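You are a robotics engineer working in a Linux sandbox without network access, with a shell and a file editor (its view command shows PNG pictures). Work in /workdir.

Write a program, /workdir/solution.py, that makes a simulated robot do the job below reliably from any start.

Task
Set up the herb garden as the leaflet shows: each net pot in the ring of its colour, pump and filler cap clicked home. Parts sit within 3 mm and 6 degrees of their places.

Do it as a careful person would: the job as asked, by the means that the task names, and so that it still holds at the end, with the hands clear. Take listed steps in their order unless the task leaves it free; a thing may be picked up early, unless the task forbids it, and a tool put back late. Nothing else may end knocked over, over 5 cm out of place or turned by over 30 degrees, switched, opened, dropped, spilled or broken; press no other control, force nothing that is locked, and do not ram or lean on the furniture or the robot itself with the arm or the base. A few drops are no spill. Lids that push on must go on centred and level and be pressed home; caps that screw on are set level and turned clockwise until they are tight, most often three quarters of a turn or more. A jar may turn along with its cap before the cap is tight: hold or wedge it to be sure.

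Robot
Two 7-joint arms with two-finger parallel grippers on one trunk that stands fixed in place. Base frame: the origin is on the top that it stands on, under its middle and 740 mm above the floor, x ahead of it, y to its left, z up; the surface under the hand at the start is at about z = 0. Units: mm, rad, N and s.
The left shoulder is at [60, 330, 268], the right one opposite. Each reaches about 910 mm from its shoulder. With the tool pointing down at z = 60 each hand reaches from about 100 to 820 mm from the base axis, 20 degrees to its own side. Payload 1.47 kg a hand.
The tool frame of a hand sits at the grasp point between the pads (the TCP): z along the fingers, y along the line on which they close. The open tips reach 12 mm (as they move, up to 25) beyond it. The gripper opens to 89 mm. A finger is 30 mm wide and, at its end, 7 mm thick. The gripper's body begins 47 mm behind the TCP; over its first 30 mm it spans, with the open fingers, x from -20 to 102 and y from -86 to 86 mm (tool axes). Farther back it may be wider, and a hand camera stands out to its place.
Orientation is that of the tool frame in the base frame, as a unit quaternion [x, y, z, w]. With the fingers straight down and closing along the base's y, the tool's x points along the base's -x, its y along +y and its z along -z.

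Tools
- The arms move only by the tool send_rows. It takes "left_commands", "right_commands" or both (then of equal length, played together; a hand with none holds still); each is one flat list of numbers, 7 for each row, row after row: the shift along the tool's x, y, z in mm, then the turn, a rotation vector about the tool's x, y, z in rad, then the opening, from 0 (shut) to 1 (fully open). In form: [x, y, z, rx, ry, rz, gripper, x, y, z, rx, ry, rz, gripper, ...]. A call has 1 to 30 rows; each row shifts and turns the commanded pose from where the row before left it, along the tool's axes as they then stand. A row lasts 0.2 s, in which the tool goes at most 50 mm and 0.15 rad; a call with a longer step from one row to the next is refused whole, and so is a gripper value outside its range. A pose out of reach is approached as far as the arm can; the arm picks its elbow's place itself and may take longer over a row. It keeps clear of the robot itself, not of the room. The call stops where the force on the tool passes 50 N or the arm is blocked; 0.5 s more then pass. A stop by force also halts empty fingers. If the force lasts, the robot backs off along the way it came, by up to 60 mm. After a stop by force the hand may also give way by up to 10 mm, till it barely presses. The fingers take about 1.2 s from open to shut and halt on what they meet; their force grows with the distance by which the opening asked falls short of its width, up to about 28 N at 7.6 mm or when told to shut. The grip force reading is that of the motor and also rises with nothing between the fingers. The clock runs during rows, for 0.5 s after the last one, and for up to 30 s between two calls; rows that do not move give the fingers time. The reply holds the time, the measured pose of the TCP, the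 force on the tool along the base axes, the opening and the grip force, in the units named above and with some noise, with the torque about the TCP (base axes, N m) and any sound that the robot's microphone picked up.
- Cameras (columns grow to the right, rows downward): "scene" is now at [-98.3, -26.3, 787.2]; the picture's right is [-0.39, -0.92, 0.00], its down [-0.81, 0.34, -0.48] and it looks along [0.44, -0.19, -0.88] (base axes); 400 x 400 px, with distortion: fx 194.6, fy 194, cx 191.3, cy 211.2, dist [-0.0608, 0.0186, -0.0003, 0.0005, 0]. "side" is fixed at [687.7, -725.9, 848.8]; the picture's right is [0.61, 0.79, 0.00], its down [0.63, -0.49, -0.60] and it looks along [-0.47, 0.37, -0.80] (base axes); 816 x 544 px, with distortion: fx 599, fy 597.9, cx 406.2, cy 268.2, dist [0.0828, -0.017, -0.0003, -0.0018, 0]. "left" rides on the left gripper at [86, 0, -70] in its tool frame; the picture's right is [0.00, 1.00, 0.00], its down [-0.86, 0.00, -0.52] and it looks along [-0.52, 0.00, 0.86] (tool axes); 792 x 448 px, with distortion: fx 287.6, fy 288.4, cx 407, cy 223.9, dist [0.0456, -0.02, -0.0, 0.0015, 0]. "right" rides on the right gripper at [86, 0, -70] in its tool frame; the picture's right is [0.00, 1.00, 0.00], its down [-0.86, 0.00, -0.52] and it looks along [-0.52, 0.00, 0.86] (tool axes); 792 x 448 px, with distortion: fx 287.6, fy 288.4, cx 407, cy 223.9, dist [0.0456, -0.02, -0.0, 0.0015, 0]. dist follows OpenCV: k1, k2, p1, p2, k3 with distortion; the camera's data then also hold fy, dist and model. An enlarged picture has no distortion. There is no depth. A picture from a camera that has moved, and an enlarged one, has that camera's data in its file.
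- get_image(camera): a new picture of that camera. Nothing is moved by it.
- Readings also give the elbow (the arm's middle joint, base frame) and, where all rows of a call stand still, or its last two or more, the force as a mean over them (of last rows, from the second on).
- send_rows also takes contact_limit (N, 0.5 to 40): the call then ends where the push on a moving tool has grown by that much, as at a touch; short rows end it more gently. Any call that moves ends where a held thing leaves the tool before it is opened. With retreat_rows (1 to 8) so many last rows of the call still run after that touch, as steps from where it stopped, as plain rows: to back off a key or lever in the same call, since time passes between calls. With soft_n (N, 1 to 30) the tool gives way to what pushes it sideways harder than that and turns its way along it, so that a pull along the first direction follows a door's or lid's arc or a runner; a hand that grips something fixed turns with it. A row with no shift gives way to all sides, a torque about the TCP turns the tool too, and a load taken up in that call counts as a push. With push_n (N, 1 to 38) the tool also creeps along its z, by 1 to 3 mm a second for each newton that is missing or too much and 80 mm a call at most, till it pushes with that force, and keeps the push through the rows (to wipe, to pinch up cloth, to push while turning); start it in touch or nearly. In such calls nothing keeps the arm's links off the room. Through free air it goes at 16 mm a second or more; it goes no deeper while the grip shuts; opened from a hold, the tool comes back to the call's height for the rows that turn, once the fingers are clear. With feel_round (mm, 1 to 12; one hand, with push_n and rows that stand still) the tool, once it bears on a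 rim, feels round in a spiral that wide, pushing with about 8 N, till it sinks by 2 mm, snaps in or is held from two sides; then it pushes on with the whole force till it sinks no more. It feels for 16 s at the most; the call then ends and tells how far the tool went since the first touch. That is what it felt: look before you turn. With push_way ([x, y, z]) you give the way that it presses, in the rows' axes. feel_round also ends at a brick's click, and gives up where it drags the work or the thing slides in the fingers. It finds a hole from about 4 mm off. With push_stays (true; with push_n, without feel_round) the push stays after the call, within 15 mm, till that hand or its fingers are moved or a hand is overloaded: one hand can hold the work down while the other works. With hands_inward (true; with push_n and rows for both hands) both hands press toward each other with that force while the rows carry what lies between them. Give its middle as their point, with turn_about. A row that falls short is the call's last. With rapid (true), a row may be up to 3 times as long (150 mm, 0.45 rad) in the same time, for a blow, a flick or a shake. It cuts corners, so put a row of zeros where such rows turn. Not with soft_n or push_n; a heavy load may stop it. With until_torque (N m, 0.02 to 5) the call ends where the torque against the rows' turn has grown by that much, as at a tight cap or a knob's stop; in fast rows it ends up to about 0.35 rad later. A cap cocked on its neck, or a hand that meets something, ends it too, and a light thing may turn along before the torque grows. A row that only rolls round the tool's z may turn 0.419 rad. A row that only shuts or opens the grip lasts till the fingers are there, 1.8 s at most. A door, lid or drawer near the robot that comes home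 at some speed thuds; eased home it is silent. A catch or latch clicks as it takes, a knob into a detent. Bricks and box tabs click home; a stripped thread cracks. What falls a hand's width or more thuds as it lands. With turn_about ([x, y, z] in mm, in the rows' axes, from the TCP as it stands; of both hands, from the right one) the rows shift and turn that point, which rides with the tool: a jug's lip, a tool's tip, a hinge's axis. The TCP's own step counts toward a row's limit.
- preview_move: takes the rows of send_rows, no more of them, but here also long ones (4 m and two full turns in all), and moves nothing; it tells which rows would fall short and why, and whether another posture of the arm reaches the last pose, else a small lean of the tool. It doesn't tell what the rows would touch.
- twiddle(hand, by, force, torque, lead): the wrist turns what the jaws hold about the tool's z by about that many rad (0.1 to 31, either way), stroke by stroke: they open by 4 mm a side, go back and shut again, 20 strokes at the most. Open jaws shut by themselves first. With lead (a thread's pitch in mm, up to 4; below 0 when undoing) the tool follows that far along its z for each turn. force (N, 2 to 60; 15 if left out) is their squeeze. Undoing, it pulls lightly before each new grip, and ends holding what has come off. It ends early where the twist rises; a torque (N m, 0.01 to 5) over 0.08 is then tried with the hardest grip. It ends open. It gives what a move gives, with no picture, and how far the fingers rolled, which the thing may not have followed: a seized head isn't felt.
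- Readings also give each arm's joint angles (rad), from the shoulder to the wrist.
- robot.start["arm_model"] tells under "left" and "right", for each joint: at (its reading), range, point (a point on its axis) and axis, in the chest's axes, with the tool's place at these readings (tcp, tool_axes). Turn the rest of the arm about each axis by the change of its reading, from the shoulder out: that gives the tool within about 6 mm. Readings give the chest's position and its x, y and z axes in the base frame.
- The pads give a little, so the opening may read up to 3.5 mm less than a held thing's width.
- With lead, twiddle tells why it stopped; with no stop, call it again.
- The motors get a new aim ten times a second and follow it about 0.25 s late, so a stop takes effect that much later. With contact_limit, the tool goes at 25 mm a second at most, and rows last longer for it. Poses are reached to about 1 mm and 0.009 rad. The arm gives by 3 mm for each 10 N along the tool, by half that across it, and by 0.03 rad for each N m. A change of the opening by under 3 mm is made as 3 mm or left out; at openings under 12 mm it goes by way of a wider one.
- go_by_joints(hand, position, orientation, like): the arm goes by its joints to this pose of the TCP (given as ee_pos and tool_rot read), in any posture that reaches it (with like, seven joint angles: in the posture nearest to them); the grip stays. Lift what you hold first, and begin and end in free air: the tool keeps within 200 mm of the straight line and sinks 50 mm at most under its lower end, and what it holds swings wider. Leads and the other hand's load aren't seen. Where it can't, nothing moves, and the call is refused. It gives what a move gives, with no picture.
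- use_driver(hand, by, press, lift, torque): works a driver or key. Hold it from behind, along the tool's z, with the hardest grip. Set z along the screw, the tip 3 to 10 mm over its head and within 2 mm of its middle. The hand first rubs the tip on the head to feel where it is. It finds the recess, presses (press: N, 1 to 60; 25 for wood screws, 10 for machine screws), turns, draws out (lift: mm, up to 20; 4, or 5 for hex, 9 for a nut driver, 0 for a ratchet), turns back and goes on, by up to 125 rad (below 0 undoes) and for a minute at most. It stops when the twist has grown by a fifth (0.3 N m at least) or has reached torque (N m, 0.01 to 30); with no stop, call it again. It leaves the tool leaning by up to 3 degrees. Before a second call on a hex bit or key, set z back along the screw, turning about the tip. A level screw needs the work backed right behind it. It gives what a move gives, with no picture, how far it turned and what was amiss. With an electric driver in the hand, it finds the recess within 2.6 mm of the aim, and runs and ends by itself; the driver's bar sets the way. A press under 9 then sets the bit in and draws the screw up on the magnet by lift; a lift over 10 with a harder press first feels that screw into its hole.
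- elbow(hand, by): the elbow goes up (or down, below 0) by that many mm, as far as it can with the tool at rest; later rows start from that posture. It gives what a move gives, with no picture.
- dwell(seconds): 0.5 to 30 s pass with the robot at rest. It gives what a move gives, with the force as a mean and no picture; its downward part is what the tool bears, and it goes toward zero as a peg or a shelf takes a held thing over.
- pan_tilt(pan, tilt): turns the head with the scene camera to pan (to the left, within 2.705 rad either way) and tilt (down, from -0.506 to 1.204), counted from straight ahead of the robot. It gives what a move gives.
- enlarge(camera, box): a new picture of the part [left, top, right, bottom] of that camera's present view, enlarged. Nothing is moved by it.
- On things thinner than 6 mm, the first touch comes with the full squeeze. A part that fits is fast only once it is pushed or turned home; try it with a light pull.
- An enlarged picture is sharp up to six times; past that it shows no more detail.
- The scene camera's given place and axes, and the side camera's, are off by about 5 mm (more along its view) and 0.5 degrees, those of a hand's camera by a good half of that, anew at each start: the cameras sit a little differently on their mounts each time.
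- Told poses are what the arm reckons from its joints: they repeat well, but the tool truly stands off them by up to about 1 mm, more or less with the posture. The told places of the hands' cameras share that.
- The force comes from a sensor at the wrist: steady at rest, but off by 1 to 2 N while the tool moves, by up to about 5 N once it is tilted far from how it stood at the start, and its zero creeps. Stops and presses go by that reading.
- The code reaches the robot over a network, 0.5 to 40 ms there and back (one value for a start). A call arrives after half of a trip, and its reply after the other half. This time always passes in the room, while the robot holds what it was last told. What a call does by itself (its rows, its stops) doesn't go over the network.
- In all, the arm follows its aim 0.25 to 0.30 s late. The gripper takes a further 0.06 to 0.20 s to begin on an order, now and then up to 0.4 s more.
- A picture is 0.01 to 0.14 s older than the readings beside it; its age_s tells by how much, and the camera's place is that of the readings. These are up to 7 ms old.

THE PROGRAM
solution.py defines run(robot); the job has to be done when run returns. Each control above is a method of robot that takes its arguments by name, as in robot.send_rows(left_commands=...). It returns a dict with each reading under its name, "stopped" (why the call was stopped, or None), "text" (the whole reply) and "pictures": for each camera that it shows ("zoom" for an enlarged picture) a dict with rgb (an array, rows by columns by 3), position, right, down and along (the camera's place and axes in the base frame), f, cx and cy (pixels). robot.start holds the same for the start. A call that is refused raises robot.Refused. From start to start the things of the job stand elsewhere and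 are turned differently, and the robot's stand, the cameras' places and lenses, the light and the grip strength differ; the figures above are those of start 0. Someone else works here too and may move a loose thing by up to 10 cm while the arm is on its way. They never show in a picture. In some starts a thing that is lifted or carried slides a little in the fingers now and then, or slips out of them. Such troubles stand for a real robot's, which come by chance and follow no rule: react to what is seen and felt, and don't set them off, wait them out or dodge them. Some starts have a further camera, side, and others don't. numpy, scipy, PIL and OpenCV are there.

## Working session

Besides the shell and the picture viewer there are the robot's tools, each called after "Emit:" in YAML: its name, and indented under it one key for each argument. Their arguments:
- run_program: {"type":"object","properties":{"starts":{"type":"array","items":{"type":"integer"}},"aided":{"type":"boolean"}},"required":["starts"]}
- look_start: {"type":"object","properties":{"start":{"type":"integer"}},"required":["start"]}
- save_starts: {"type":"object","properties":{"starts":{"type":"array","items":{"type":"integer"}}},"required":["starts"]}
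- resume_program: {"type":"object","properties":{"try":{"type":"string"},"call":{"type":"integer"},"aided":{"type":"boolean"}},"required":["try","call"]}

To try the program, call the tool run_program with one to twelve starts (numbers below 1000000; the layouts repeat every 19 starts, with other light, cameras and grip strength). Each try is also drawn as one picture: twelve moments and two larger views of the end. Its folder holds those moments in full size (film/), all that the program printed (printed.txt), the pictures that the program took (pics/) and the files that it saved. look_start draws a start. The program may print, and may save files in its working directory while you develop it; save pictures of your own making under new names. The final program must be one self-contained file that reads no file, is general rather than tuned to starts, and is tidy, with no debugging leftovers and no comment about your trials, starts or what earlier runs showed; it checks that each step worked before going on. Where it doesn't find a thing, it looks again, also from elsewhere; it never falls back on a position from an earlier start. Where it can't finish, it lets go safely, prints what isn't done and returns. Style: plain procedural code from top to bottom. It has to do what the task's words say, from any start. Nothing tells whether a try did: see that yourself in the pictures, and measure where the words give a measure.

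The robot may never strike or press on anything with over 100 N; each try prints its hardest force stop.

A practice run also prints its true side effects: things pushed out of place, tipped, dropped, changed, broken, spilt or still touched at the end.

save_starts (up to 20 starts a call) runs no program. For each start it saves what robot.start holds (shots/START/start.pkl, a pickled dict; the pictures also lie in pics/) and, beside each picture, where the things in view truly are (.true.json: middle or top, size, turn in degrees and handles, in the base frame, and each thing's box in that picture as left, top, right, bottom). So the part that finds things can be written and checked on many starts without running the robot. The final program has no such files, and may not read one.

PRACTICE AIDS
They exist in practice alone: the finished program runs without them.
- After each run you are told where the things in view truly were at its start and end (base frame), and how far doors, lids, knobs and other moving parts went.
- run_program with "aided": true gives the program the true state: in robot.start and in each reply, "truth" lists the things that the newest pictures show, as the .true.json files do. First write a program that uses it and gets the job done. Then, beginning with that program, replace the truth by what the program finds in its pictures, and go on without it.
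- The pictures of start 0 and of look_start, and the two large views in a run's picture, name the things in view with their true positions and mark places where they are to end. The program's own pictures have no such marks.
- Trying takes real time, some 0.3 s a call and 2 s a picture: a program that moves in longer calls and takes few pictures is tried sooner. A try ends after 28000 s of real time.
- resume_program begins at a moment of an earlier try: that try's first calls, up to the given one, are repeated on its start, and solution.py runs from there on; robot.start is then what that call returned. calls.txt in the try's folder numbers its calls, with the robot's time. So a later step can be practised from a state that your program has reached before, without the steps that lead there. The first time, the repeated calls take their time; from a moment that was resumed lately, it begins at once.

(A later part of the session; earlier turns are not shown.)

```bash
cd /workdir && ls && wc -l src/*.py tail.py solution.py && cat src/a_base.py src/b_fit.py
```

```text
build.py
cal0.pkl
collect.py
dev.py
dev_fit.py
dev_models.py
dims.py
ed.py
exp1.py
lg.sh
lib0.py
mont.py
o1.txt
o2.txt
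ov.py
pics
runs
shots
sm.py
solution.py
src
start0
t1.py
t10.py
t11.py
t12.py
t13.py
t14.py
t15.py
t16.py
t2.py
t3.py
t4.py
t5.py
t6.py
t7.py
t8.py
t9.py
tail.py
   234 src/a_base.py
   212 src/b_fit.py
   205 src/c_find.py
   114 src/d_move.py
   310 src/e_world.py
   133 src/f_plan.py
   320 src/g_hand.py
    85 tail.py
  1615 solution.py
  3228 total
"""Sets up the herb garden: float, pump, deck, pots, plugs, domes, cap, post, lamp.

Every part is found and measured by fitting its shape to the edges in pictures of the hand cameras.
Poses are 4 x 4 matrices in the base frame; lengths are in mm and angles in rad.
"""
import re
from itertools import product
from types import SimpleNamespace

import cv2
import numpy as np
from scipy.linalg import block_diag
from scipy.optimize import least_squares, linear_sum_assignment
from scipy.spatial import ConvexHull, cKDTree
from scipy.spatial.transform import Rotation

UP = np.array([0.0, 0.0, 1.0])
DOWN = np.diag([-1.0, 1.0, -1.0])
HANDS = ("left", "right")
SIDE = {"left": 1, "right": -1}
SHOULDER = {"left": np.array([60.0, 330.0]), "right": np.array([60.0, -330.0])}
FULL_WIDTH = 88.8

state = SimpleNamespace()


class Trouble(Exception):
    """A step did not work out, but may do so at another try."""


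class Hopeless(Exception):
    """The job cannot be finished."""


# ---------------------------------------------------------------- poses

def rot(vector):
    return Rotation.from_rotvec(np.asarray(vector, float)).as_matrix()


def rotvec(matrix):
    return Rotation.from_matrix(matrix[:3, :3]).as_rotvec()


def about_z(angle):
    return rot([0, 0, angle])


def about_y(angle):
    return rot([0, angle, 0])


def frame(position=(0, 0, 0), axes=None):
    pose = np.eye(4)
    pose[:3, 3] = position
    if axes is not None:
        pose[:3, :3] = axes
    return pose


def inverse(pose):
    return frame(-pose[:3, :3].T @ pose[:3, 3], pose[:3, :3].T)


def apply(pose, points):
    return np.asarray(points, float) @ pose[:3, :3].T + pose[:3, 3]


def shifted(pose, by):
    return frame(pose[:3, 3] + by, pose[:3, :3])


def unit(vector):
    return vector / np.maximum(np.linalg.norm(vector, axis=-1, keepdims=True), 1e-9)


def wrap(angle):
    return (angle + np.pi) % (2 * np.pi) - np.pi


def turn_between(a, b):
    """The rotation vector that takes direction a to direction b the shortest way."""
    axis = np.cross(a, b)
    return unit(axis) * np.arctan2(np.linalg.norm(axis), np.dot(a, b))


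def heading(pose):
    return np.arctan2(pose[1, 0], pose[0, 0])


def lean(pose):
    """The angle between a part's own z axis and the vertical."""
    return np.arccos(np.clip(pose[2, 2], -1, 1))


def grid(xs, ys, zs=(0.0,)):
    return np.stack(np.meshgrid(xs, ys, zs, indexing="ij"), -1).reshape(-1, 3).astype(float)


# ---------------------------------------------------------------- shapes

def block(x0, x1, y0, y1, z0, z1):
    return grid((x0, x1), (y0, y1), (z0, z1))


def circle(radius, z, x=0.0, y=0.0, count=32):
    angles = np.arange(count) * 2 * np.pi / count
    return np.stack([x + radius * np.cos(angles), y + radius * np.sin(angles), np.full(count, float(z))], 1)


def rectangle(x0, x1, y0, y1, z):
    return np.array([(x0, y0, z), (x1, y0, z), (x1, y1, z), (x0, y1, z)], float)


def lathe(*profile, x=0.0, y=0.0):
    return np.vstack([circle(radius, z, x, y) for radius, z in profile])


def hull_planes(corners):
    return np.unique(ConvexHull(corners).equations.round(5), axis=0)


def make_shape(solids, holes=(), spacing=1.5, white=False):
    """Samples the edges of convex solids and of holes or marks in their level faces.

    The top faces of a white shape are brighter than whatever borders on them.
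    """
    edges = []
    for corners in solids:
        hull = ConvexHull(corners)
        for face, (triangle, neighbours) in enumerate(zip(hull.simplices, hull.neighbors)):
            for k, other in enumerate(neighbours):
                first, second = hull.equations[face, :3], hull.equations[other, :3]
                if other > face and first @ second < 0.9999:
                    off_top = second if first[2] > 0.99 else first if second[2] > 0.99 else 0 * UP
                    edges.append((*corners[np.delete(triangle, k)], first, second, off_top))
    for outline in holes:
        edges += [(a, b, UP, UP, np.cross(UP, unit(b - a))) for a, b in zip(outline, np.roll(outline, -1, 0))]
    samples = []
    for a, b, *normals in edges:
        count = max(1, round(np.linalg.norm(b - a) / spacing))
        samples += [(a + (b - a) * (k + 0.5) / count, unit(b - a), *normals) for k in range(count)]
    points, ways, first, second, off_top = np.array(samples).transpose(1, 0, 2)
    bend = (first * second).sum(1)
    corners, hulls = np.vstack(solids), [hull_planes(solid) for solid in solids]
    inside, skin = [], [points[::max(1, round(3 / spacing))]]
    for solid, planes in zip(solids, hulls):
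        low, high = solid.min(0), solid.max(0)
        filling = grid(*(np.linspace(a, b, int((b - a) / (2 * spacing)) + 3) for a, b in zip(low, high)))
        depth = -(filling @ planes[:, :3].T + planes[:, 3]).max(1)
        inside.append(filling[depth > 1])
        skin.append(filling[np.abs(depth) < 0.01])
    return {"points": points, "ways": ways, "first": first, "second": second, "darker": off_top * white,
            "sharp": (bend < 0.9) | (bend > 0.99995), "solids": solids, "corners": corners,
            "hulls": hulls, "inside": np.vstack(inside), "skin": np.vstack(skin),
            "middle": (corners.min(0) + corners.max(0)) / 2, "radius": np.linalg.norm(np.ptp(corners, axis=0)) / 2}


def hidden(hulls, eye, points):
    """Which points lie behind any of the convex hulls as seen from the eye."""
    result = np.zeros(len(points), bool)
    for planes in hulls:
        start = planes[:, :3] @ eye + planes[:, 3] + 0.05
        slope = (points - eye) @ planes[:, :3].T
        crossing = -start / np.where(np.abs(slope) < 1e-9, 1e-9, slope)
        enter = np.where(slope < -1e-9, crossing, 0).max(1)
        leave = np.where(slope >= -1e-9, crossing, 1).min(1)
        result |= (enter < leave) & (enter < 0.999)
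    return result


# Tank, deck and lamp have x towards their back and y along their length. The origin lies in the middle of a
# part's foot; that of the lamp lies on its top, over the socket.
RING_Y = (84.0, 28.0, -28.0, -84.0)
RING_X = 18.0
POT_COLOURS = ("yellow", "orange", "green", "purple")
FLOOR_Z, LEDGE_Z, RIM_Z = 8.0, 56.0, 64.5
CUP_AT = (-32.0, 100.0, FLOOR_Z)
PEG_AT = (-32.0, -50.0, FLOOR_Z)
FILLER_AT = (-33.0, -100.0, 5.0)
SOCKET_X, SOCKET_Z = 72.5, 20.0

SHAPES = {
    "tank": make_shape(
        [block(-60, -56, -130, 130, 0, RIM_Z), block(56, 60, -130, 130, 0, RIM_Z),
         block(-60, 60, -130, -126, 0, RIM_Z), block(-60, 60, 126, 130, 0, RIM_Z),
         block(-60, 60, -130, 130, 0, FLOOR_Z), block(60, 85, -12.5, 12.5, 0, RIM_Z),
         block(-56, 56, 120, 126, 0, LEDGE_Z), block(-56, 56, -126, -120, 0, LEDGE_Z),
         lathe((15.6, FLOOR_Z), (15.6, 22), x=CUP_AT[0], y=CUP_AT[1]),
         lathe((4, FLOOR_Z), (4, 17), (3.2, 18), x=PEG_AT[0], y=PEG_AT[1])],
        [rectangle(SOCKET_X - 8.3, SOCKET_X + 8.3, -8.3, 8.3, RIM_Z), circle(13.4, 22, *CUP_AT[:2]),
         rectangle(-56, 56, -120, 120, FLOOR_Z + 0.1)[::-1]],
        spacing=3, white=True),
    "deck": make_shape(
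        [block(-54.8, 54.8, -124.8, 124.8, 0, 5), block(-49.6, -38.4, -34.5, 34.5, 5, 22.5)],
        [circle(radius, 5, RING_X, y) for radius in (27, 18.8) for y in RING_Y]
        + [circle(4.8, 5, *CUP_AT[:2]), circle(9, 5, *FILLER_AT[:2])], spacing=3),
    "lamp": make_shape(
        [block(-75.5, -35.5, -109.7, 109.7, -13.6, 0), block(-35.5, 12.3, -12.3, 12.3, -14, 0),
         block(-12.3, 12.3, -12.3, 12.3, -38, -14)], [rectangle(-58.5, -52.5, -100, 100, 0)], spacing=3, white=True),
    "post": make_shape([block(-8, 8, -8, 8, 0, 170)], spacing=2),
    "float": make_shape([lathe((12, 0), (12, 25.5), (8, 29.5)), lathe((3, 29.5), (3, 67.7), (1, 70))]),
    "pump": make_shape([lathe((16, 0), (16, 26.5), (14.5, 28)), lathe((5, 28), (5, 39), (4, 40))]),
    "pot": make_shape([lathe((13.1, 0), (18, 34)), lathe((21.2, 34), (21.2, 44))], [circle(16.65, 44)]),
    "plug": make_shape([lathe((10.2, 0), (14.2, 36), (14.2, 54))], [circle(4, 54)]),
    "dome": make_shape([lathe((25, 0), (25, 32.5), (22, 36))]),
    "cap": make_shape([lathe((8.8, 0), (8.8, 5.3)), lathe((12.4, 5.3), (12.4, 16.5), (11, 18))]),
    "leaflet": make_shape([np.vstack([block(0, 150, -210, 210, 0, 3), block(140, 150, -210, 210, 285, 290)])],
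                          spacing=8),
    "rack": make_shape([block(-14, 14, -14, 14, 0, 30), block(-110, -20, 35, 45, 0, 25),
                        block(-110, -20, 155, 165, 0, 25)], spacing=3),
    "column": make_shape([lathe((64, 0), (64, 12)), lathe((50, 12), (50, 160)), lathe((62, 160), (62, 330))], spacing=8),
    "pole": make_shape([lathe((50, 0), (50, 110)), lathe((18, 110), (18, 600))], spacing=8),
}


def tip_reach(width):
    """How far the fingertips reach beyond the TCP at an opening: they move on an arc."""
    return np.sqrt(55 ** 2 - (width / 2 - 9) ** 2) - 30.6


def finger_boxes(width, widest=None):
    """Boxes (tool frame) that hold the fingers and their links at all openings from width to widest."""
    inner, outer = width / 2, (widest or width) / 2
    tip, back = tip_reach(max(width, 18)), tip_reach(widest or width)
    one = [(-15, 15, inner, outer + 7, back - 41, tip), (-10, 10, inner, outer + 14, back - 42, tip - 9),
           (-12, 12, inner + 2, outer + 24, back - 55, tip - 38),
           (-10, 10, inner + 10, min(outer + 52, 86), back - 85, tip - 52)]
    return one + [(x0, x1, -y1, -y0, z0, z1) for x0, x1, y0, y1, z0, z1 in one]


BODY_BOXES = [(-24, 24, -52, 52, -85, -47), (-38, 38, -55, 55, -185, -85), (-56, -30, -22, 22, -119, -79),
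              (-48, 48, -48, 48, -300, -185)]
CAMERA_BOXES = [(72, 108, -14, 14, -100, -65), (30, 80, -8, 8, -130, -85)]


# ---------------------------------------------------------------- fitting shapes to pictures

def camera_pose(picture):
    axes = np.stack([picture["right"], picture["down"], picture["along"]], 1)
    return frame(picture["position"], Rotation.from_matrix(axes).as_matrix())


def make_view(hand, picture, width):
    """An enlarged (undistorted) picture with all that is needed to measure in it."""
    told = camera_pose(picture)
    held_at = told @ inverse(state.camera_on_tool[hand])
    own = [block(*np.add(box, (-1, 1) * 3)) for box in finger_boxes(width) + BODY_BOXES[:1]]
    return {"hand": hand, "told": told, "tool": held_at, "own": [hull_planes(box) for box in own],
            "fingers": [apply(held_at, box) for box in own],
            "f": picture["f"], "centre": np.array([picture["cx"], picture["cy"]]), "rgb": picture["rgb"],
            "smooth": cv2.GaussianBlur(picture["rgb"].astype(np.float32), (0, 0), 0.8)}


def camera(view):
    return view["told"] @ state.mount[view["hand"]]


def project(view, points):
    local = apply(inverse(camera(view)), points)
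    return view["centre"] + view["f"] * local[..., :2] / np.maximum(local[..., 2:], 1)


def in_sight(view, points, blockers=()):
    """Which points are in the picture and neither behind the hand nor behind a blocker (kind, pose)."""
    pixels = project(view, points)
    result = (pixels > 3).all(1) & (pixels < np.array(view["rgb"].shape[1::-1]) - 4).all(1)
    eye = camera(view)[:3, 3]
    for hulls, pose in [(view["own"], view["tool"])] + [(SHAPES[kind]["hulls"], pose) for kind, pose in blockers]:
        if result.any():
            back = inverse(pose)
            result[result] = ~hidden(hulls, apply(back, eye), apply(back, points[result]))
    return result


def in_the_way(kind, pose, views, things):
    """Those of the things (kind, pose) that may hide some of a part in the views."""
    centre, radius = middle(kind, pose), SHAPES[kind]["radius"]
    sight = np.vstack([np.linspace(centre, camera(view)[:3, 3], 20) for view in views])
    return [(other, at) for other, at in things if other != "dome"
            and np.linalg.norm(sight - middle(other, at), axis=1).min() < radius + SHAPES[other]["radius"] + 10]


def edges_in_view(kind, pose, view, blockers=()):
    """The edge samples of a part that a view shows, or None.

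    "rate" is how many pixels an edge moves along its normal for each mm that its point moves.
    """
    shape, seen_from = SHAPES[kind], camera(view)
    rays = apply(inverse(pose), seen_from[:3, 3]) - shape["points"]
    first, second = (rays * shape["first"]).sum(1) > 0, (rays * shape["second"]).sum(1) > 0
    chosen = np.flatnonzero((first != second) | (first & shape["sharp"]))
    chosen = chosen[in_sight(view, apply(pose, shape["points"][chosen]), [(kind, pose), *blockers])]
    if len(chosen) < 8:
        return None
    points = apply(pose, shape["points"][chosen])
    pixels = project(view, points)
    along, darker = (project(view, points + 0.1 * shape[key][chosen] @ pose[:3, :3].T) - pixels
                     for key in ("ways", "darker"))
    normals = unit(along)[:, ::-1] * [-1, 1]
    local = apply(inverse(seen_from), points)
    rate = view["f"] / local[:, 2:] * np.column_stack([normals, -(normals * local[:, :2]).sum(1) / local[:, 2]])
    return {"points": points, "pixels": pixels, "normals": normals, "rate": rate @ seen_from[:3, :3].T,
            "falling": np.sign((darker * normals).sum(1)), "scale": view["f"] / np.median(local[:, 2])}


def edge_strengths(view, edges, count, step=1.0):
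    """The change of colour across each edge sample, at offsets of -count to count steps along its normal."""
    offsets = np.arange(-count - 1, count + 2)[None, :, None] * step
    normals = edges["normals"]
    line = edges["pixels"][:, None] + offsets * normals[:, None]
    colours = sum(cv2.remap(view["smooth"], (line + beside * normals[:, None, ::-1] * [1, -1]).astype(np.float32),
                            None, cv2.INTER_LINEAR, borderMode=cv2.BORDER_REPLICATE) for beside in (-1.5, 0, 1.5))
    change = (colours[:, 2:] - colours[:, :-2]) / 6
    falling = edges["falling"][:, None]
    return np.where(falling == 0, np.linalg.norm(change, axis=2), np.maximum(0, -falling * change.sum(2) / 1.7))


def edge_offsets(view, edges, count):
    """For each edge sample, the offset (pixels) of the likeliest edge near it, and how sure that edge is."""
    strength = edge_strengths(view, edges, count + 1)
    inner, offsets = strength[:, 1:-1], np.arange(-count, count + 1)
    peaks = (inner >= strength[:, :-2]) & (inner > strength[:, 2:]) & (inner > 1.5)
    merit = peaks * np.sqrt(np.minimum(inner, 20)) * np.exp(-0.5 * (offsets / (0.6 * count)) ** 2)
    rows, best = np.arange(len(merit)), merit.argmax(1)
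    before, peak, after = (strength[rows, best + k] for k in range(3))
    found = merit[rows, best] > 0
    offset = offsets[best] + 0.5 * (before - after) / np.minimum(before - 2 * peak + after, -1e-6)
    return found * offset, found * np.minimum(peak / 6, 1)


def doubt(shift, turn, shift_axes=np.eye(3), turn_axes=np.eye(3)):
    """How far a pose may be off (one standard deviation): shifts along and turns about the given axes."""
    return block_diag(shift_axes[:3, :3] * shift, turn_axes[:3, :3] * turn)


def middle(kind, pose):
    return apply(pose, SHAPES[kind]["middle"])


def nudged(kind, pose, twist):
    """The pose shifted by twist[:3] and turned by twist[3:] about the part's middle."""
    axes = rot(twist[3:]) @ pose[:3, :3]
    return frame(middle(kind, pose) + twist[:3] - axes @ SHAPES[kind]["middle"], axes)


def twist_rates(edges, about):
    return np.hstack([edges["rate"], np.cross(edges["points"] - about, edges["rate"])])


def rough_fit(kind, pose, views, spread, blockers=()):
    """Searches the whole spread, by random trials that narrow down, for the pose whose edges match best."""
    count, rates, tables = 24, [], []
    for view in views:
        edges = edges_in_view(kind, pose, view, blockers)
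        if edges:
            rate = twist_rates(edges, middle(kind, pose)) @ spread
            step = max(0.6, 3 * np.percentile(np.linalg.norm(rate, axis=1), 90) / count)
            strength = edge_strengths(view, edges, count, step)
            rates.append(rate / step)
            tables.append(strength / (strength + 5 * max(1, step)))
    if not rates:
        return pose
    every = slice(None, None, 1 + sum(map(len, rates)) // 500)
    rates, table = np.vstack(rates)[every], np.vstack(tables)[every].astype(np.float32)
    best, chance = np.zeros((1, 6)), np.random.default_rng(0)
    for blur, width in ((2.0, 1.0), (1.3, 0.4), (0.8, 0.15), (0.5, 0.06)):
        trials = best[chance.integers(len(best), size=1200)] + width * chance.normal(size=(1200, 6))
        columns = np.clip(np.rint(trials @ rates.T).astype(int) + count, 0, 2 * count)
        merit = cv2.GaussianBlur(table, (13, 1), blur)[np.arange(len(rates)), columns].mean(1)
        best = trials[np.argsort(0.002 * (trials ** 2).sum(1) - merit)[:15]]
    return nudged(kind, pose, spread @ best[0])


def edge_weights(edges, offset, sure, count):
    """Robust weights; all the samples of one view together count as about twenty independent ones."""
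    noise = max(0.35, 0.08 * edges["scale"])
    return sure / (1 + (3 * offset / count) ** 2) ** 2 * min(1, 20 / len(sure)) / noise ** 2


def fit(kind, guess, views, spread, blockers=(), rough=1):
    """The pose, within about the spread of the guess, at which the part's edges lie on those in the views."""
    pose = guess
    for k in range(rough):
        pose = rough_fit(kind, pose, views, spread * 0.4 ** k, blockers)
    off = np.linalg.pinv(spread) @ np.r_[middle(kind, pose) - middle(kind, guess), rotvec(pose @ inverse(guess))]
    for count in (5, 4, 3, 3):
        matrix, vector = np.eye(6), -off
        for view in views:
            edges = edges_in_view(kind, pose, view, blockers)
            if edges:
                offset, sure = edge_offsets(view, edges, count)
                rates = twist_rates(edges, middle(kind, pose)) @ spread
                weighted = rates.T * edge_weights(edges, offset, sure, count)
                matrix, vector = matrix + weighted @ rates, vector + weighted @ offset
        off = off + np.linalg.solve(matrix, vector)
        pose = nudged(kind, guess, spread @ off)
    return pose


def edge_support(kind, pose, views, blockers=()):
    """The share of the part's visible edges that the views confirm; each view may be a little off as a whole."""
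    votes, total = 0, 10
    for view in views:
        edges = edges_in_view(kind, pose, view, blockers)
        if edges:
            slack = max(1.0, 0.35 * edges["scale"])
            offset, sure = edge_offsets(view, edges, int(2 * slack) + 2)
            shifts = grid(*[np.linspace(-1.2, 1.2, 7) * slack] * 2)[:, :2]
            votes += ((np.abs(offset - shifts @ edges["normals"].T) < 0.8 * slack) @ np.minimum(1, 2 * sure)).max()
            total += len(offset)
    return votes / total


def calibrate(hand, tank, views):
    """Works out how a hand's camera truly sits on its mount, from views of the tank from all sides."""
    limits = np.r_[3, 3, 5, 0.006, 0.006, 0.006, 20, 20, 0.1]
    marks = rectangle(-60, 60, -100, 100, RIM_Z)
    singles = [fit("tank", tank, [view], doubt((4, 4, 5), (0.002, 0.002, 0.012)), rough=2) for view in views]
    targets = [project(view, apply(single, marks)) for view, single in zip(views, singles)]

    def use(unknowns):
        state.mount[hand] = frame(unknowns[:3], rot(unknowns[3:6]))
        return nudged("tank", tank, np.r_[unknowns[6:8], 0, 0, 0, unknowns[8]])

    def mark_misses(unknowns):
        points = apply(use(unknowns), marks)
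        return np.r_[np.ravel([project(view, points) for view in views]) - np.ravel(targets), unknowns / limits]

    def edge_misses(unknowns, matches):
        pose = use(unknowns)
        return np.concatenate([weights * ((project(view, apply(pose, points)) - pixels) * normals).sum(1)
                               for view, points, pixels, normals, weights in matches] + [unknowns / limits])

    unknowns = least_squares(mark_misses, np.zeros(9), loss="cauchy", x_scale=limits).x
    for count in (4, 3, 3):
        pose, matches = use(unknowns), []
        for view in views:
            edges = edges_in_view("tank", pose, view)
            if edges:
                offset, sure = edge_offsets(view, edges, count)
                matches.append((view, apply(inverse(pose), edges["points"]),
                                edges["pixels"] + offset[:, None] * edges["normals"], edges["normals"],
                                np.sqrt(edge_weights(edges, offset, sure, count))))
        unknowns = least_squares(edge_misses, unknowns, x_scale=limits, args=(matches,)).x
    return use(unknowns)
```

```bash
cd /workdir && cat src/c_find.py src/d_move.py
```

```text
# ---------------------------------------------------------------- finding the parts

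CELL = 2.0
PLAN_X, PLAN_Y = np.arange(-60, 700, CELL), np.arange(-820, 820, CELL)

# Ranges of hue (degrees), saturation and value, once the tank has been made white.
COLOURS = {
    "green": [(95, 150, 0.4, 1, 0.04, 9)],
    "purple": [(250, 310, 0.4, 1, 0.03, 9)],
    "yellow": [(43, 72, 0.52, 1, 0.25, 9), (31, 43, 0.78, 1, 0.2, 9)],
    "orange": [(4, 33, 0.7, 1, 0.2, 9)],
    "red": [(-14, 8, 0.5, 1, 0.22, 9)],
    "brown": [(5, 28, 0.35, 0.92, 0.2, 0.56), (0, 35, 0.4, 1, 0.03, 0.2)],
    "blue": [(200, 240, 0.32, 1, 0.12, 9)],
    "black and blue": [(-30, 45, 0, 0.35, 0, 0.55), (180, 330, 0, 0.35, 0, 0.55), (-30, 330, 0, 0.8, 0, 0.16),
                       (200, 240, 0.32, 1, 0.12, 9)],
    "white and green": [(-30, 330, 0, 0.2, 0.68, 9), (180, 260, 0, 0.35, 0.95, 9), (95, 150, 0.3, 1, 0.4, 9)],
}
# How far each kind of part leans in the ways in which it can come to rest.
RESTS = {"float": (0, 1.57), "pump": (0, 1.57), "pot": (0, 1.38, np.pi), "plug": (0, 1.455, np.pi),
         "cap": (0, 1.57, np.pi), "lamp": (0, -0.35)}


def plan_point(index, z):
    return np.array([PLAN_X[index[0]], PLAN_Y[index[1]], z])


def plan_cells(points):
    """Column and row in the plan."""
    return (points[..., 1::-1] - [PLAN_Y[0], PLAN_X[0]]) / CELL


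def paint(image, outlines, value):
    for outline in outlines:
        cv2.fillConvexPoly(image, cv2.convexHull(np.clip(8 * outline, -1e6, 1e6).astype(np.int32)), value, shift=3)
    return image


def outlines_in(view, kind, pose):
    return [project(view, apply(pose, solid)) for solid in SHAPES[kind]["solids"]]


def from_above(view, image, z):
    """An image of the view redrawn on the level plane at height z, and the mask of what it covers."""
    lens = np.array([[view["f"], 0, view["centre"][0]], [0, view["f"], view["centre"][1]], [0, 0, 1]])
    to_pixels = lens @ inverse(camera(view))[:3] @ [[0, CELL, PLAN_X[0]], [CELL, 0, PLAN_Y[0]], [0, 0, z], [0, 0, 1]]
    free = paint(np.ones(image.shape[:2], np.float32), [project(view, box) for box in view["fingers"]], 0)
    flags = cv2.INTER_LINEAR | cv2.WARP_INVERSE_MAP
    drawn, covered = (cv2.warpPerspective(each, to_pixels, (len(PLAN_Y), len(PLAN_X)), flags=flags)
                      for each in (image, free))
    depth = np.add.outer(to_pixels[2, 1] * np.arange(len(PLAN_X)), to_pixels[2, 0] * np.arange(len(PLAN_Y)))
    return drawn, cv2.erode(covered, np.ones((3, 3))) * (depth + to_pixels[2, 2] > 0) > 0.99


def peaks(scores, least, apart, most):
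    """The indices of the highest scores that lie some way apart."""
    scores, found = scores.astype(np.float32), []
    while len(found) < most and scores.max() > least:
        found.append(np.unravel_index(scores.argmax(), scores.shape))
        cv2.circle(scores, (int(found[-1][1]), int(found[-1][0])), int(apart / CELL), -1, -1)
    return found


def colours_at(views, points, blockers):
    colours = []
    for view in views:
        columns, rows = project(view, points[in_sight(view, points, blockers)]).astype(int).T
        colours += list(view["smooth"][rows, columns])
    return np.reshape(colours, (-1, 3))


def white_point(views, tank):
    """The colour of the tank's floor where it is brightest without being overexposed."""
    floor = apply(tank, grid(np.arange(-50, 51, 10), np.arange(-110, 111, 10), [FLOOR_Z + 0.1]))
    colours = colours_at(views, floor, [("tank", tank)])
    colours = colours[np.argsort(colours.max(1) % 250)[-len(colours) // 10:]]
    return np.median(colours / colours.mean(1, keepdims=True), 0).astype(np.float32) ** 0.85


def disc(diameter):
    return cv2.getStructuringElement(cv2.MORPH_ELLIPSE, (int(diameter / CELL) | 1,) * 2)


def map_table(views, tank):
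    """Makes masks of the plan: where the table is, where it is bare and where boards lie on it."""
    around = apply(tank, grid([-80, 110, 130, 150], np.arange(-120, 121, 10)))
    votes = seen = 0
    for hand in HANDS:
        own = [view for view in views if view["hand"] == hand]
        colour = np.median(unit(colours_at(own, around, [("tank", tank)])), 0)
        for view in own:
            alike = np.linalg.norm(unit(view["smooth"]) - colour, axis=2) < 0.06
            drawn, covered = from_above(view, alike.astype(np.float32), 0)
            votes, seen = votes + drawn * covered, seen + covered
    state.bare = cv2.morphologyEx((votes > 0.6 * seen).astype(np.uint8), cv2.MORPH_OPEN, disc(30))
    table = paint(state.bare.copy(), [np.argwhere(state.bare)[:, ::-1]], 1)
    state.table = cv2.erode(table, disc(40), borderValue=0)
    state.boards = cv2.morphologyEx(table - state.bare, cv2.MORPH_OPEN, disc(90))


def colour_mask(view, colour):
    if "hsv" not in view:
        balanced = view["smooth"] / state.white[view["hand"]] / 255
        hue, saturation, value = cv2.split(cv2.cvtColor(balanced, cv2.COLOR_RGB2HSV))
        view["hsv"] = cv2.merge([(hue + 30) % 360 - 30, saturation, value])
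    return np.any([cv2.inRange(view["hsv"], limits[::2], limits[1::2]) for limits in COLOURS[colour]], 0)


def colour_plans(views, colour, z, blockers):
    """For each view, a plan that is positive where the colour is, negative where it is not and 0 where unknown."""
    plans = []
    for view in views:
        image = np.where(colour_mask(view, colour), 1, -0.7).astype(np.float32)
        for kind, pose in blockers:
            if in_sight(view, apply(pose, SHAPES[kind]["points"][::10])).any():
                paint(image, outlines_in(view, kind, pose), 0)
        plans.append(np.multiply(*from_above(view, image, z)))
    return np.array(plans)


def colour_share(kind, colour, pose, views, blockers):
    """The share of a part's silhouettes that has its colour."""
    inside = matching = 0
    for view in views:
        points = apply(pose, SHAPES[kind]["inside"])
        columns, rows = project(view, points[in_sight(view, points, blockers)]).round().astype(int).T
        if len(rows):
            inside, matching = inside + len(rows), matching + colour_mask(view, colour)[rows, columns].sum()
    return matching / (inside + 5)


def resting(kind, spot, leaning, turn):
    """The pose of a part that rests with its middle over a spot of the ground."""
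    axes = about_z(turn) @ about_y(leaning)
    return frame(spot - [*(axes @ SHAPES[kind]["middle"])[:2], (SHAPES[kind]["corners"] @ axes[2]).min()], axes)


def silhouette_match(kind, pose, views, plans, index, z, reach):
    """Shifts a pose, by up to reach cells, to where its silhouettes cover most of the colour; gives score and pose."""
    half = int(np.ptp(SHAPES[kind]["corners"], axis=0).max() / 2 / CELL) + 14
    size, total = 2 * (half + reach) + 1, 0
    for view, plan in zip(views, plans):
        eye = camera(view)[:3, 3]
        rays = [apply(pose, solid) - eye for solid in SHAPES[kind]["solids"]]
        outlines = [plan_cells(eye + ray * (z - eye[2]) / ray[:, 2:]) - index[::-1] + half for ray in rays]
        stencil = paint(np.zeros((2 * half + 1,) * 2, np.float32), outlines, 1)
        window = cv2.getRectSubPix(plan, (size, size), (float(index[1]), float(index[0])))
        total = total + cv2.matchTemplate(window, stencil, cv2.TM_CCORR) / len(views)
    shift = CELL * (np.array(np.unravel_index(total.argmax(), total.shape)) - reach)
    return total.max(), shifted(pose, [*shift, 0])


def colour_guesses(kind, colour, views, ground, area, blockers, most):
    """For each patch of a part's colour, the pose that explains it best in each way of resting."""
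    z, large = ground + 18, kind == "lamp"
    plans = colour_plans(views, colour, z, blockers)
    marks = colour_plans(views, colour.split()[-1], z, blockers) if " " in colour else plans
    share, marked = ((each > 0).sum(0) / ((each != 0).sum(0) + 1.0) for each in (plans, marks))
    patches = np.sqrt(cv2.GaussianBlur(share, (0, 0), 5) * cv2.GaussianBlur(marked, (0, 0), 3))
    guesses = []
    for index in peaks(patches * area, 0.1, 110 if large else 30, most):
        seeing = [k for k, plan in enumerate(plans)
                  if np.abs(cv2.getRectSubPix(plan, (9, 9), (float(index[1]), float(index[0])))).mean() > 0.1]
        for leaning in RESTS[kind] if seeing else ():
            turns = np.radians(np.arange(0, 360, 8 if large else 20 if 0 < leaning < 3 else 360))
            matches = [silhouette_match(kind, resting(kind, plan_point(index, ground), leaning, turn),
                                        [views[k] for k in seeing], plans[seeing], index, z, 55 if large else 12)
                       for turn in turns]
            for ends in ([matches] if len(turns) == 1 else opposite_ends(matches)):
                guesses.append(max(ends, key=lambda match: match[0]))
    return [pose for score, pose in sorted(guesses, key=lambda match: -match[0]) if score > 0]


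def opposite_ends(matches):
    """Splits matches at evenly spaced turns into those near the best one and those that face the other way."""
    best, count = int(np.argmax([score for score, _ in matches])), len(matches)
    return [[matches[(best + side + k) % count] for k in (-1, 0, 1)] for side in (0, count // 2)]


def outline_guesses(kind, views, rest, z, turns, area, most):
    """Poses, shifted and turned from a pose of rest, whose level edges at height z match those seen from above."""
    field, count = 0, 0.3
    for view in views:
        drawn, covered = from_above(view, view["smooth"], z)
        gx, gy = (cv2.Sobel(drawn, -1, *order, scale=1 / 8) for order in ((0, 1), (1, 0)))
        xx, yy, xy = (gx * gx).sum(2), (gy * gy).sum(2), (gx * gy).sum(2)
        field = field + covered[..., None] * np.dstack([xx - yy, 2 * xy]) / (xx + yy + 9)[..., None]
        count = count + covered
    field = cv2.GaussianBlur((field / count[..., None]).astype(np.float32), (0, 0), 0.7)
    points, ways = apply(rest, SHAPES[kind]["points"]), SHAPES[kind]["ways"] @ rest[:3, :3].T
    level = (np.abs(points[:, 2] - z) < 4) & (np.abs(ways[:, 2]) < 0.1)
    half = int(np.linalg.norm(points[level, :2], axis=1).max() / CELL) + 2
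    scores = []
    for turn in turns:
        cells = np.rint(points[level] @ about_z(turn).T / CELL).astype(int)[:, :2] + half
        doubled = 2 * (np.arctan2(ways[level, 1], ways[level, 0]) + turn)
        stencil = np.zeros((2 * half + 1, 2 * half + 1, 2), np.float32)
        np.add.at(stencil, tuple(cells.T), -np.column_stack([np.cos(doubled), np.sin(doubled)]) / level.sum())
        scores.append(sum(cv2.filter2D(field[..., k], -1, stencil[..., k], borderType=cv2.BORDER_CONSTANT)
                          for k in range(2)))
    scores = np.array(scores)
    return [frame(plan_point(index, 0), about_z(turns[scores[(slice(None), *index)].argmax()])) @ rest
            for index in peaks(scores.max(0) * area, 0.1, 20, most)]


# ---------------------------------------------------------------- moving

def tool_pose(hand):
    return frame(state.reading[hand + "_ee_pos"], Rotation.from_quat(state.reading[hand + "_tool_rot"]).as_matrix())


def jaw_width(hand):
    return state.reading[hand + "_gripper_width"]


def pointing_down(position, yaw, pitch=0.0):
    """A tool pose; at yaw 0 the camera is on the robot's side of the fingers."""
    return frame(position, about_z(yaw) @ about_y(pitch) @ DOWN)


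def polar(hand, pose):
    """Radius, azimuth and height round the hand's shoulder, the wrist's roll and the tool's lean (two numbers)."""
    x, y = pose[:2, 3] - SHOULDER[hand]
    azimuth, tilt = np.arctan2(y, x), turn_between(-UP, pose[:3, 2])
    roll = wrap(heading(rot(-tilt) @ pose[:3, :3] @ DOWN) - azimuth - np.pi)
    return np.array([np.hypot(x, y), azimuth, pose[2, 3], roll, *(about_z(-azimuth) @ tilt)[:2]])


def from_polar(hand, place):
    radius, azimuth, z, roll, *tilt = place
    x, y = SHOULDER[hand] + radius * np.array([np.cos(azimuth), np.sin(azimuth)])
    return frame((x, y, z), about_z(azimuth) @ rot([*tilt, 0]) @ about_z(roll + np.pi) @ DOWN)


def upright(hand, pose):
    """The nearest pose in easy reach with the fingers straight down."""
    radius, azimuth, z, roll, *_ = polar(hand, pose)
    return from_polar(hand, (np.clip(radius, 260, 600), azimuth, z, roll, 0, 0))


def arc(hand, start, goal, step=40.0, turn=0.135):
    """Poses on a way round the shoulder, on which the wrist never rolls through its stop."""
    first = polar(hand, start)
    span = polar(hand, goal) - first
    length = np.linalg.norm([span[0], span[1] * (first[0] + max(span[0], 0)), span[2]])
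    leaning = np.linalg.norm([first[4:], first[4:] + span[4:]], axis=1).max()
    angle = np.hypot(span[1] + span[3], np.linalg.norm(span[4:])) + leaning * min(abs(span[1]), abs(span[3]))
    count = int(max(length / step, angle / turn)) + 1
    return [from_polar(hand, first + span * k / count) for k in range(1, count + 1)]


def line(start, goal, step=40.0):
    shift, turn = goal[:3, 3] - start[:3, 3], rotvec(goal @ inverse(start))
    count = int(max(np.linalg.norm(shift) / step, np.linalg.norm(turn) / 0.135)) + 1
    return [frame(start[:3, 3] + shift * k / count, rot(turn * k / count) @ start[:3, :3])
            for k in range(1, count + 1)]


def commands(hand, poses):
    steps = [inverse(a) @ b for a, b in zip([state.aim[hand], *poses], poses)]
    return {hand + "_commands": [float(x) for step in steps for x in (*step[:3, 3], *rotvec(step), state.opening[hand])]}


def play(hand, poses, **options):
    """Takes the tool through the poses; returns why it was stopped, if it was."""
    for first in range(0, len(poses), 30):
        batch = poses[first:first + 30]
        state.reading = state.robot.send_rows(**commands(hand, batch), **options)
        state.snapped |= bool(re.search("heard:.*(snap|click)", state.reading["text"]))
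        miss = inverse(batch[-1]) @ tool_pose(hand)
        far = np.linalg.norm(miss[:3, 3]) > 2 or np.linalg.norm(rotvec(miss)) > 0.02
        share = 1.0 if far or state.reading["stopped"] else 0.3
        state.aim[hand] = batch[-1] @ frame(share * miss[:3, 3], rot(share * rotvec(miss)))
        if state.reading["stopped"]:
            return state.reading["stopped"]
    return None


def follow(hand, poses):
    """Takes the tool through the poses and makes sure that it has arrived."""
    goal = poses[-1]
    for _ in range(3):
        stopped = play(hand, [*poses, goal])
        miss = inverse(goal) @ tool_pose(hand)
        distance, angle = np.linalg.norm(miss[:3, 3]), np.linalg.norm(rotvec(miss))
        if stopped or distance > 25 or angle > 0.15:
            break
        if distance < 2 and angle < 0.02:
            return
        poses = line(state.aim[hand], goal)
    raise Trouble(f"the {hand} hand did not arrive ({stopped or 'out of reach'})")


def in_reach(hand, *goals, skip=0):
    """Whether the arm can go to each of the goals in turn; the ways to the first skip of them do not count."""
    poses, counted = [state.aim[hand]], 1
    for k, goal in enumerate(goals):
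        poses += arc(hand, poses[-1], goal, 150, 0.6)
        counted = len(poses) - 1 if k < skip else counted
    chosen = np.unique(np.linspace(1, len(poses) - 1, 30).round().astype(int))
    try:
        text = state.robot.preview_move(**commands(hand, [poses[k] for k in chosen]))["text"]
    except state.robot.Refused:
        return False
    if "fall short" not in text:
        return True
    rows = re.findall(r"\d+", text.split("fall short")[1].split("(")[0])
    return bool(rows) and all(chosen[int(row) - 1] < counted for row in rows)


def set_jaws(hand, width):
    state.opening[hand] = float(np.clip(width / FULL_WIDTH, 0, 1))
    play(hand, [state.aim[hand]] * 2)


def at_height(pose, z):
    return shifted(pose, (z - pose[2, 3]) * UP)
```

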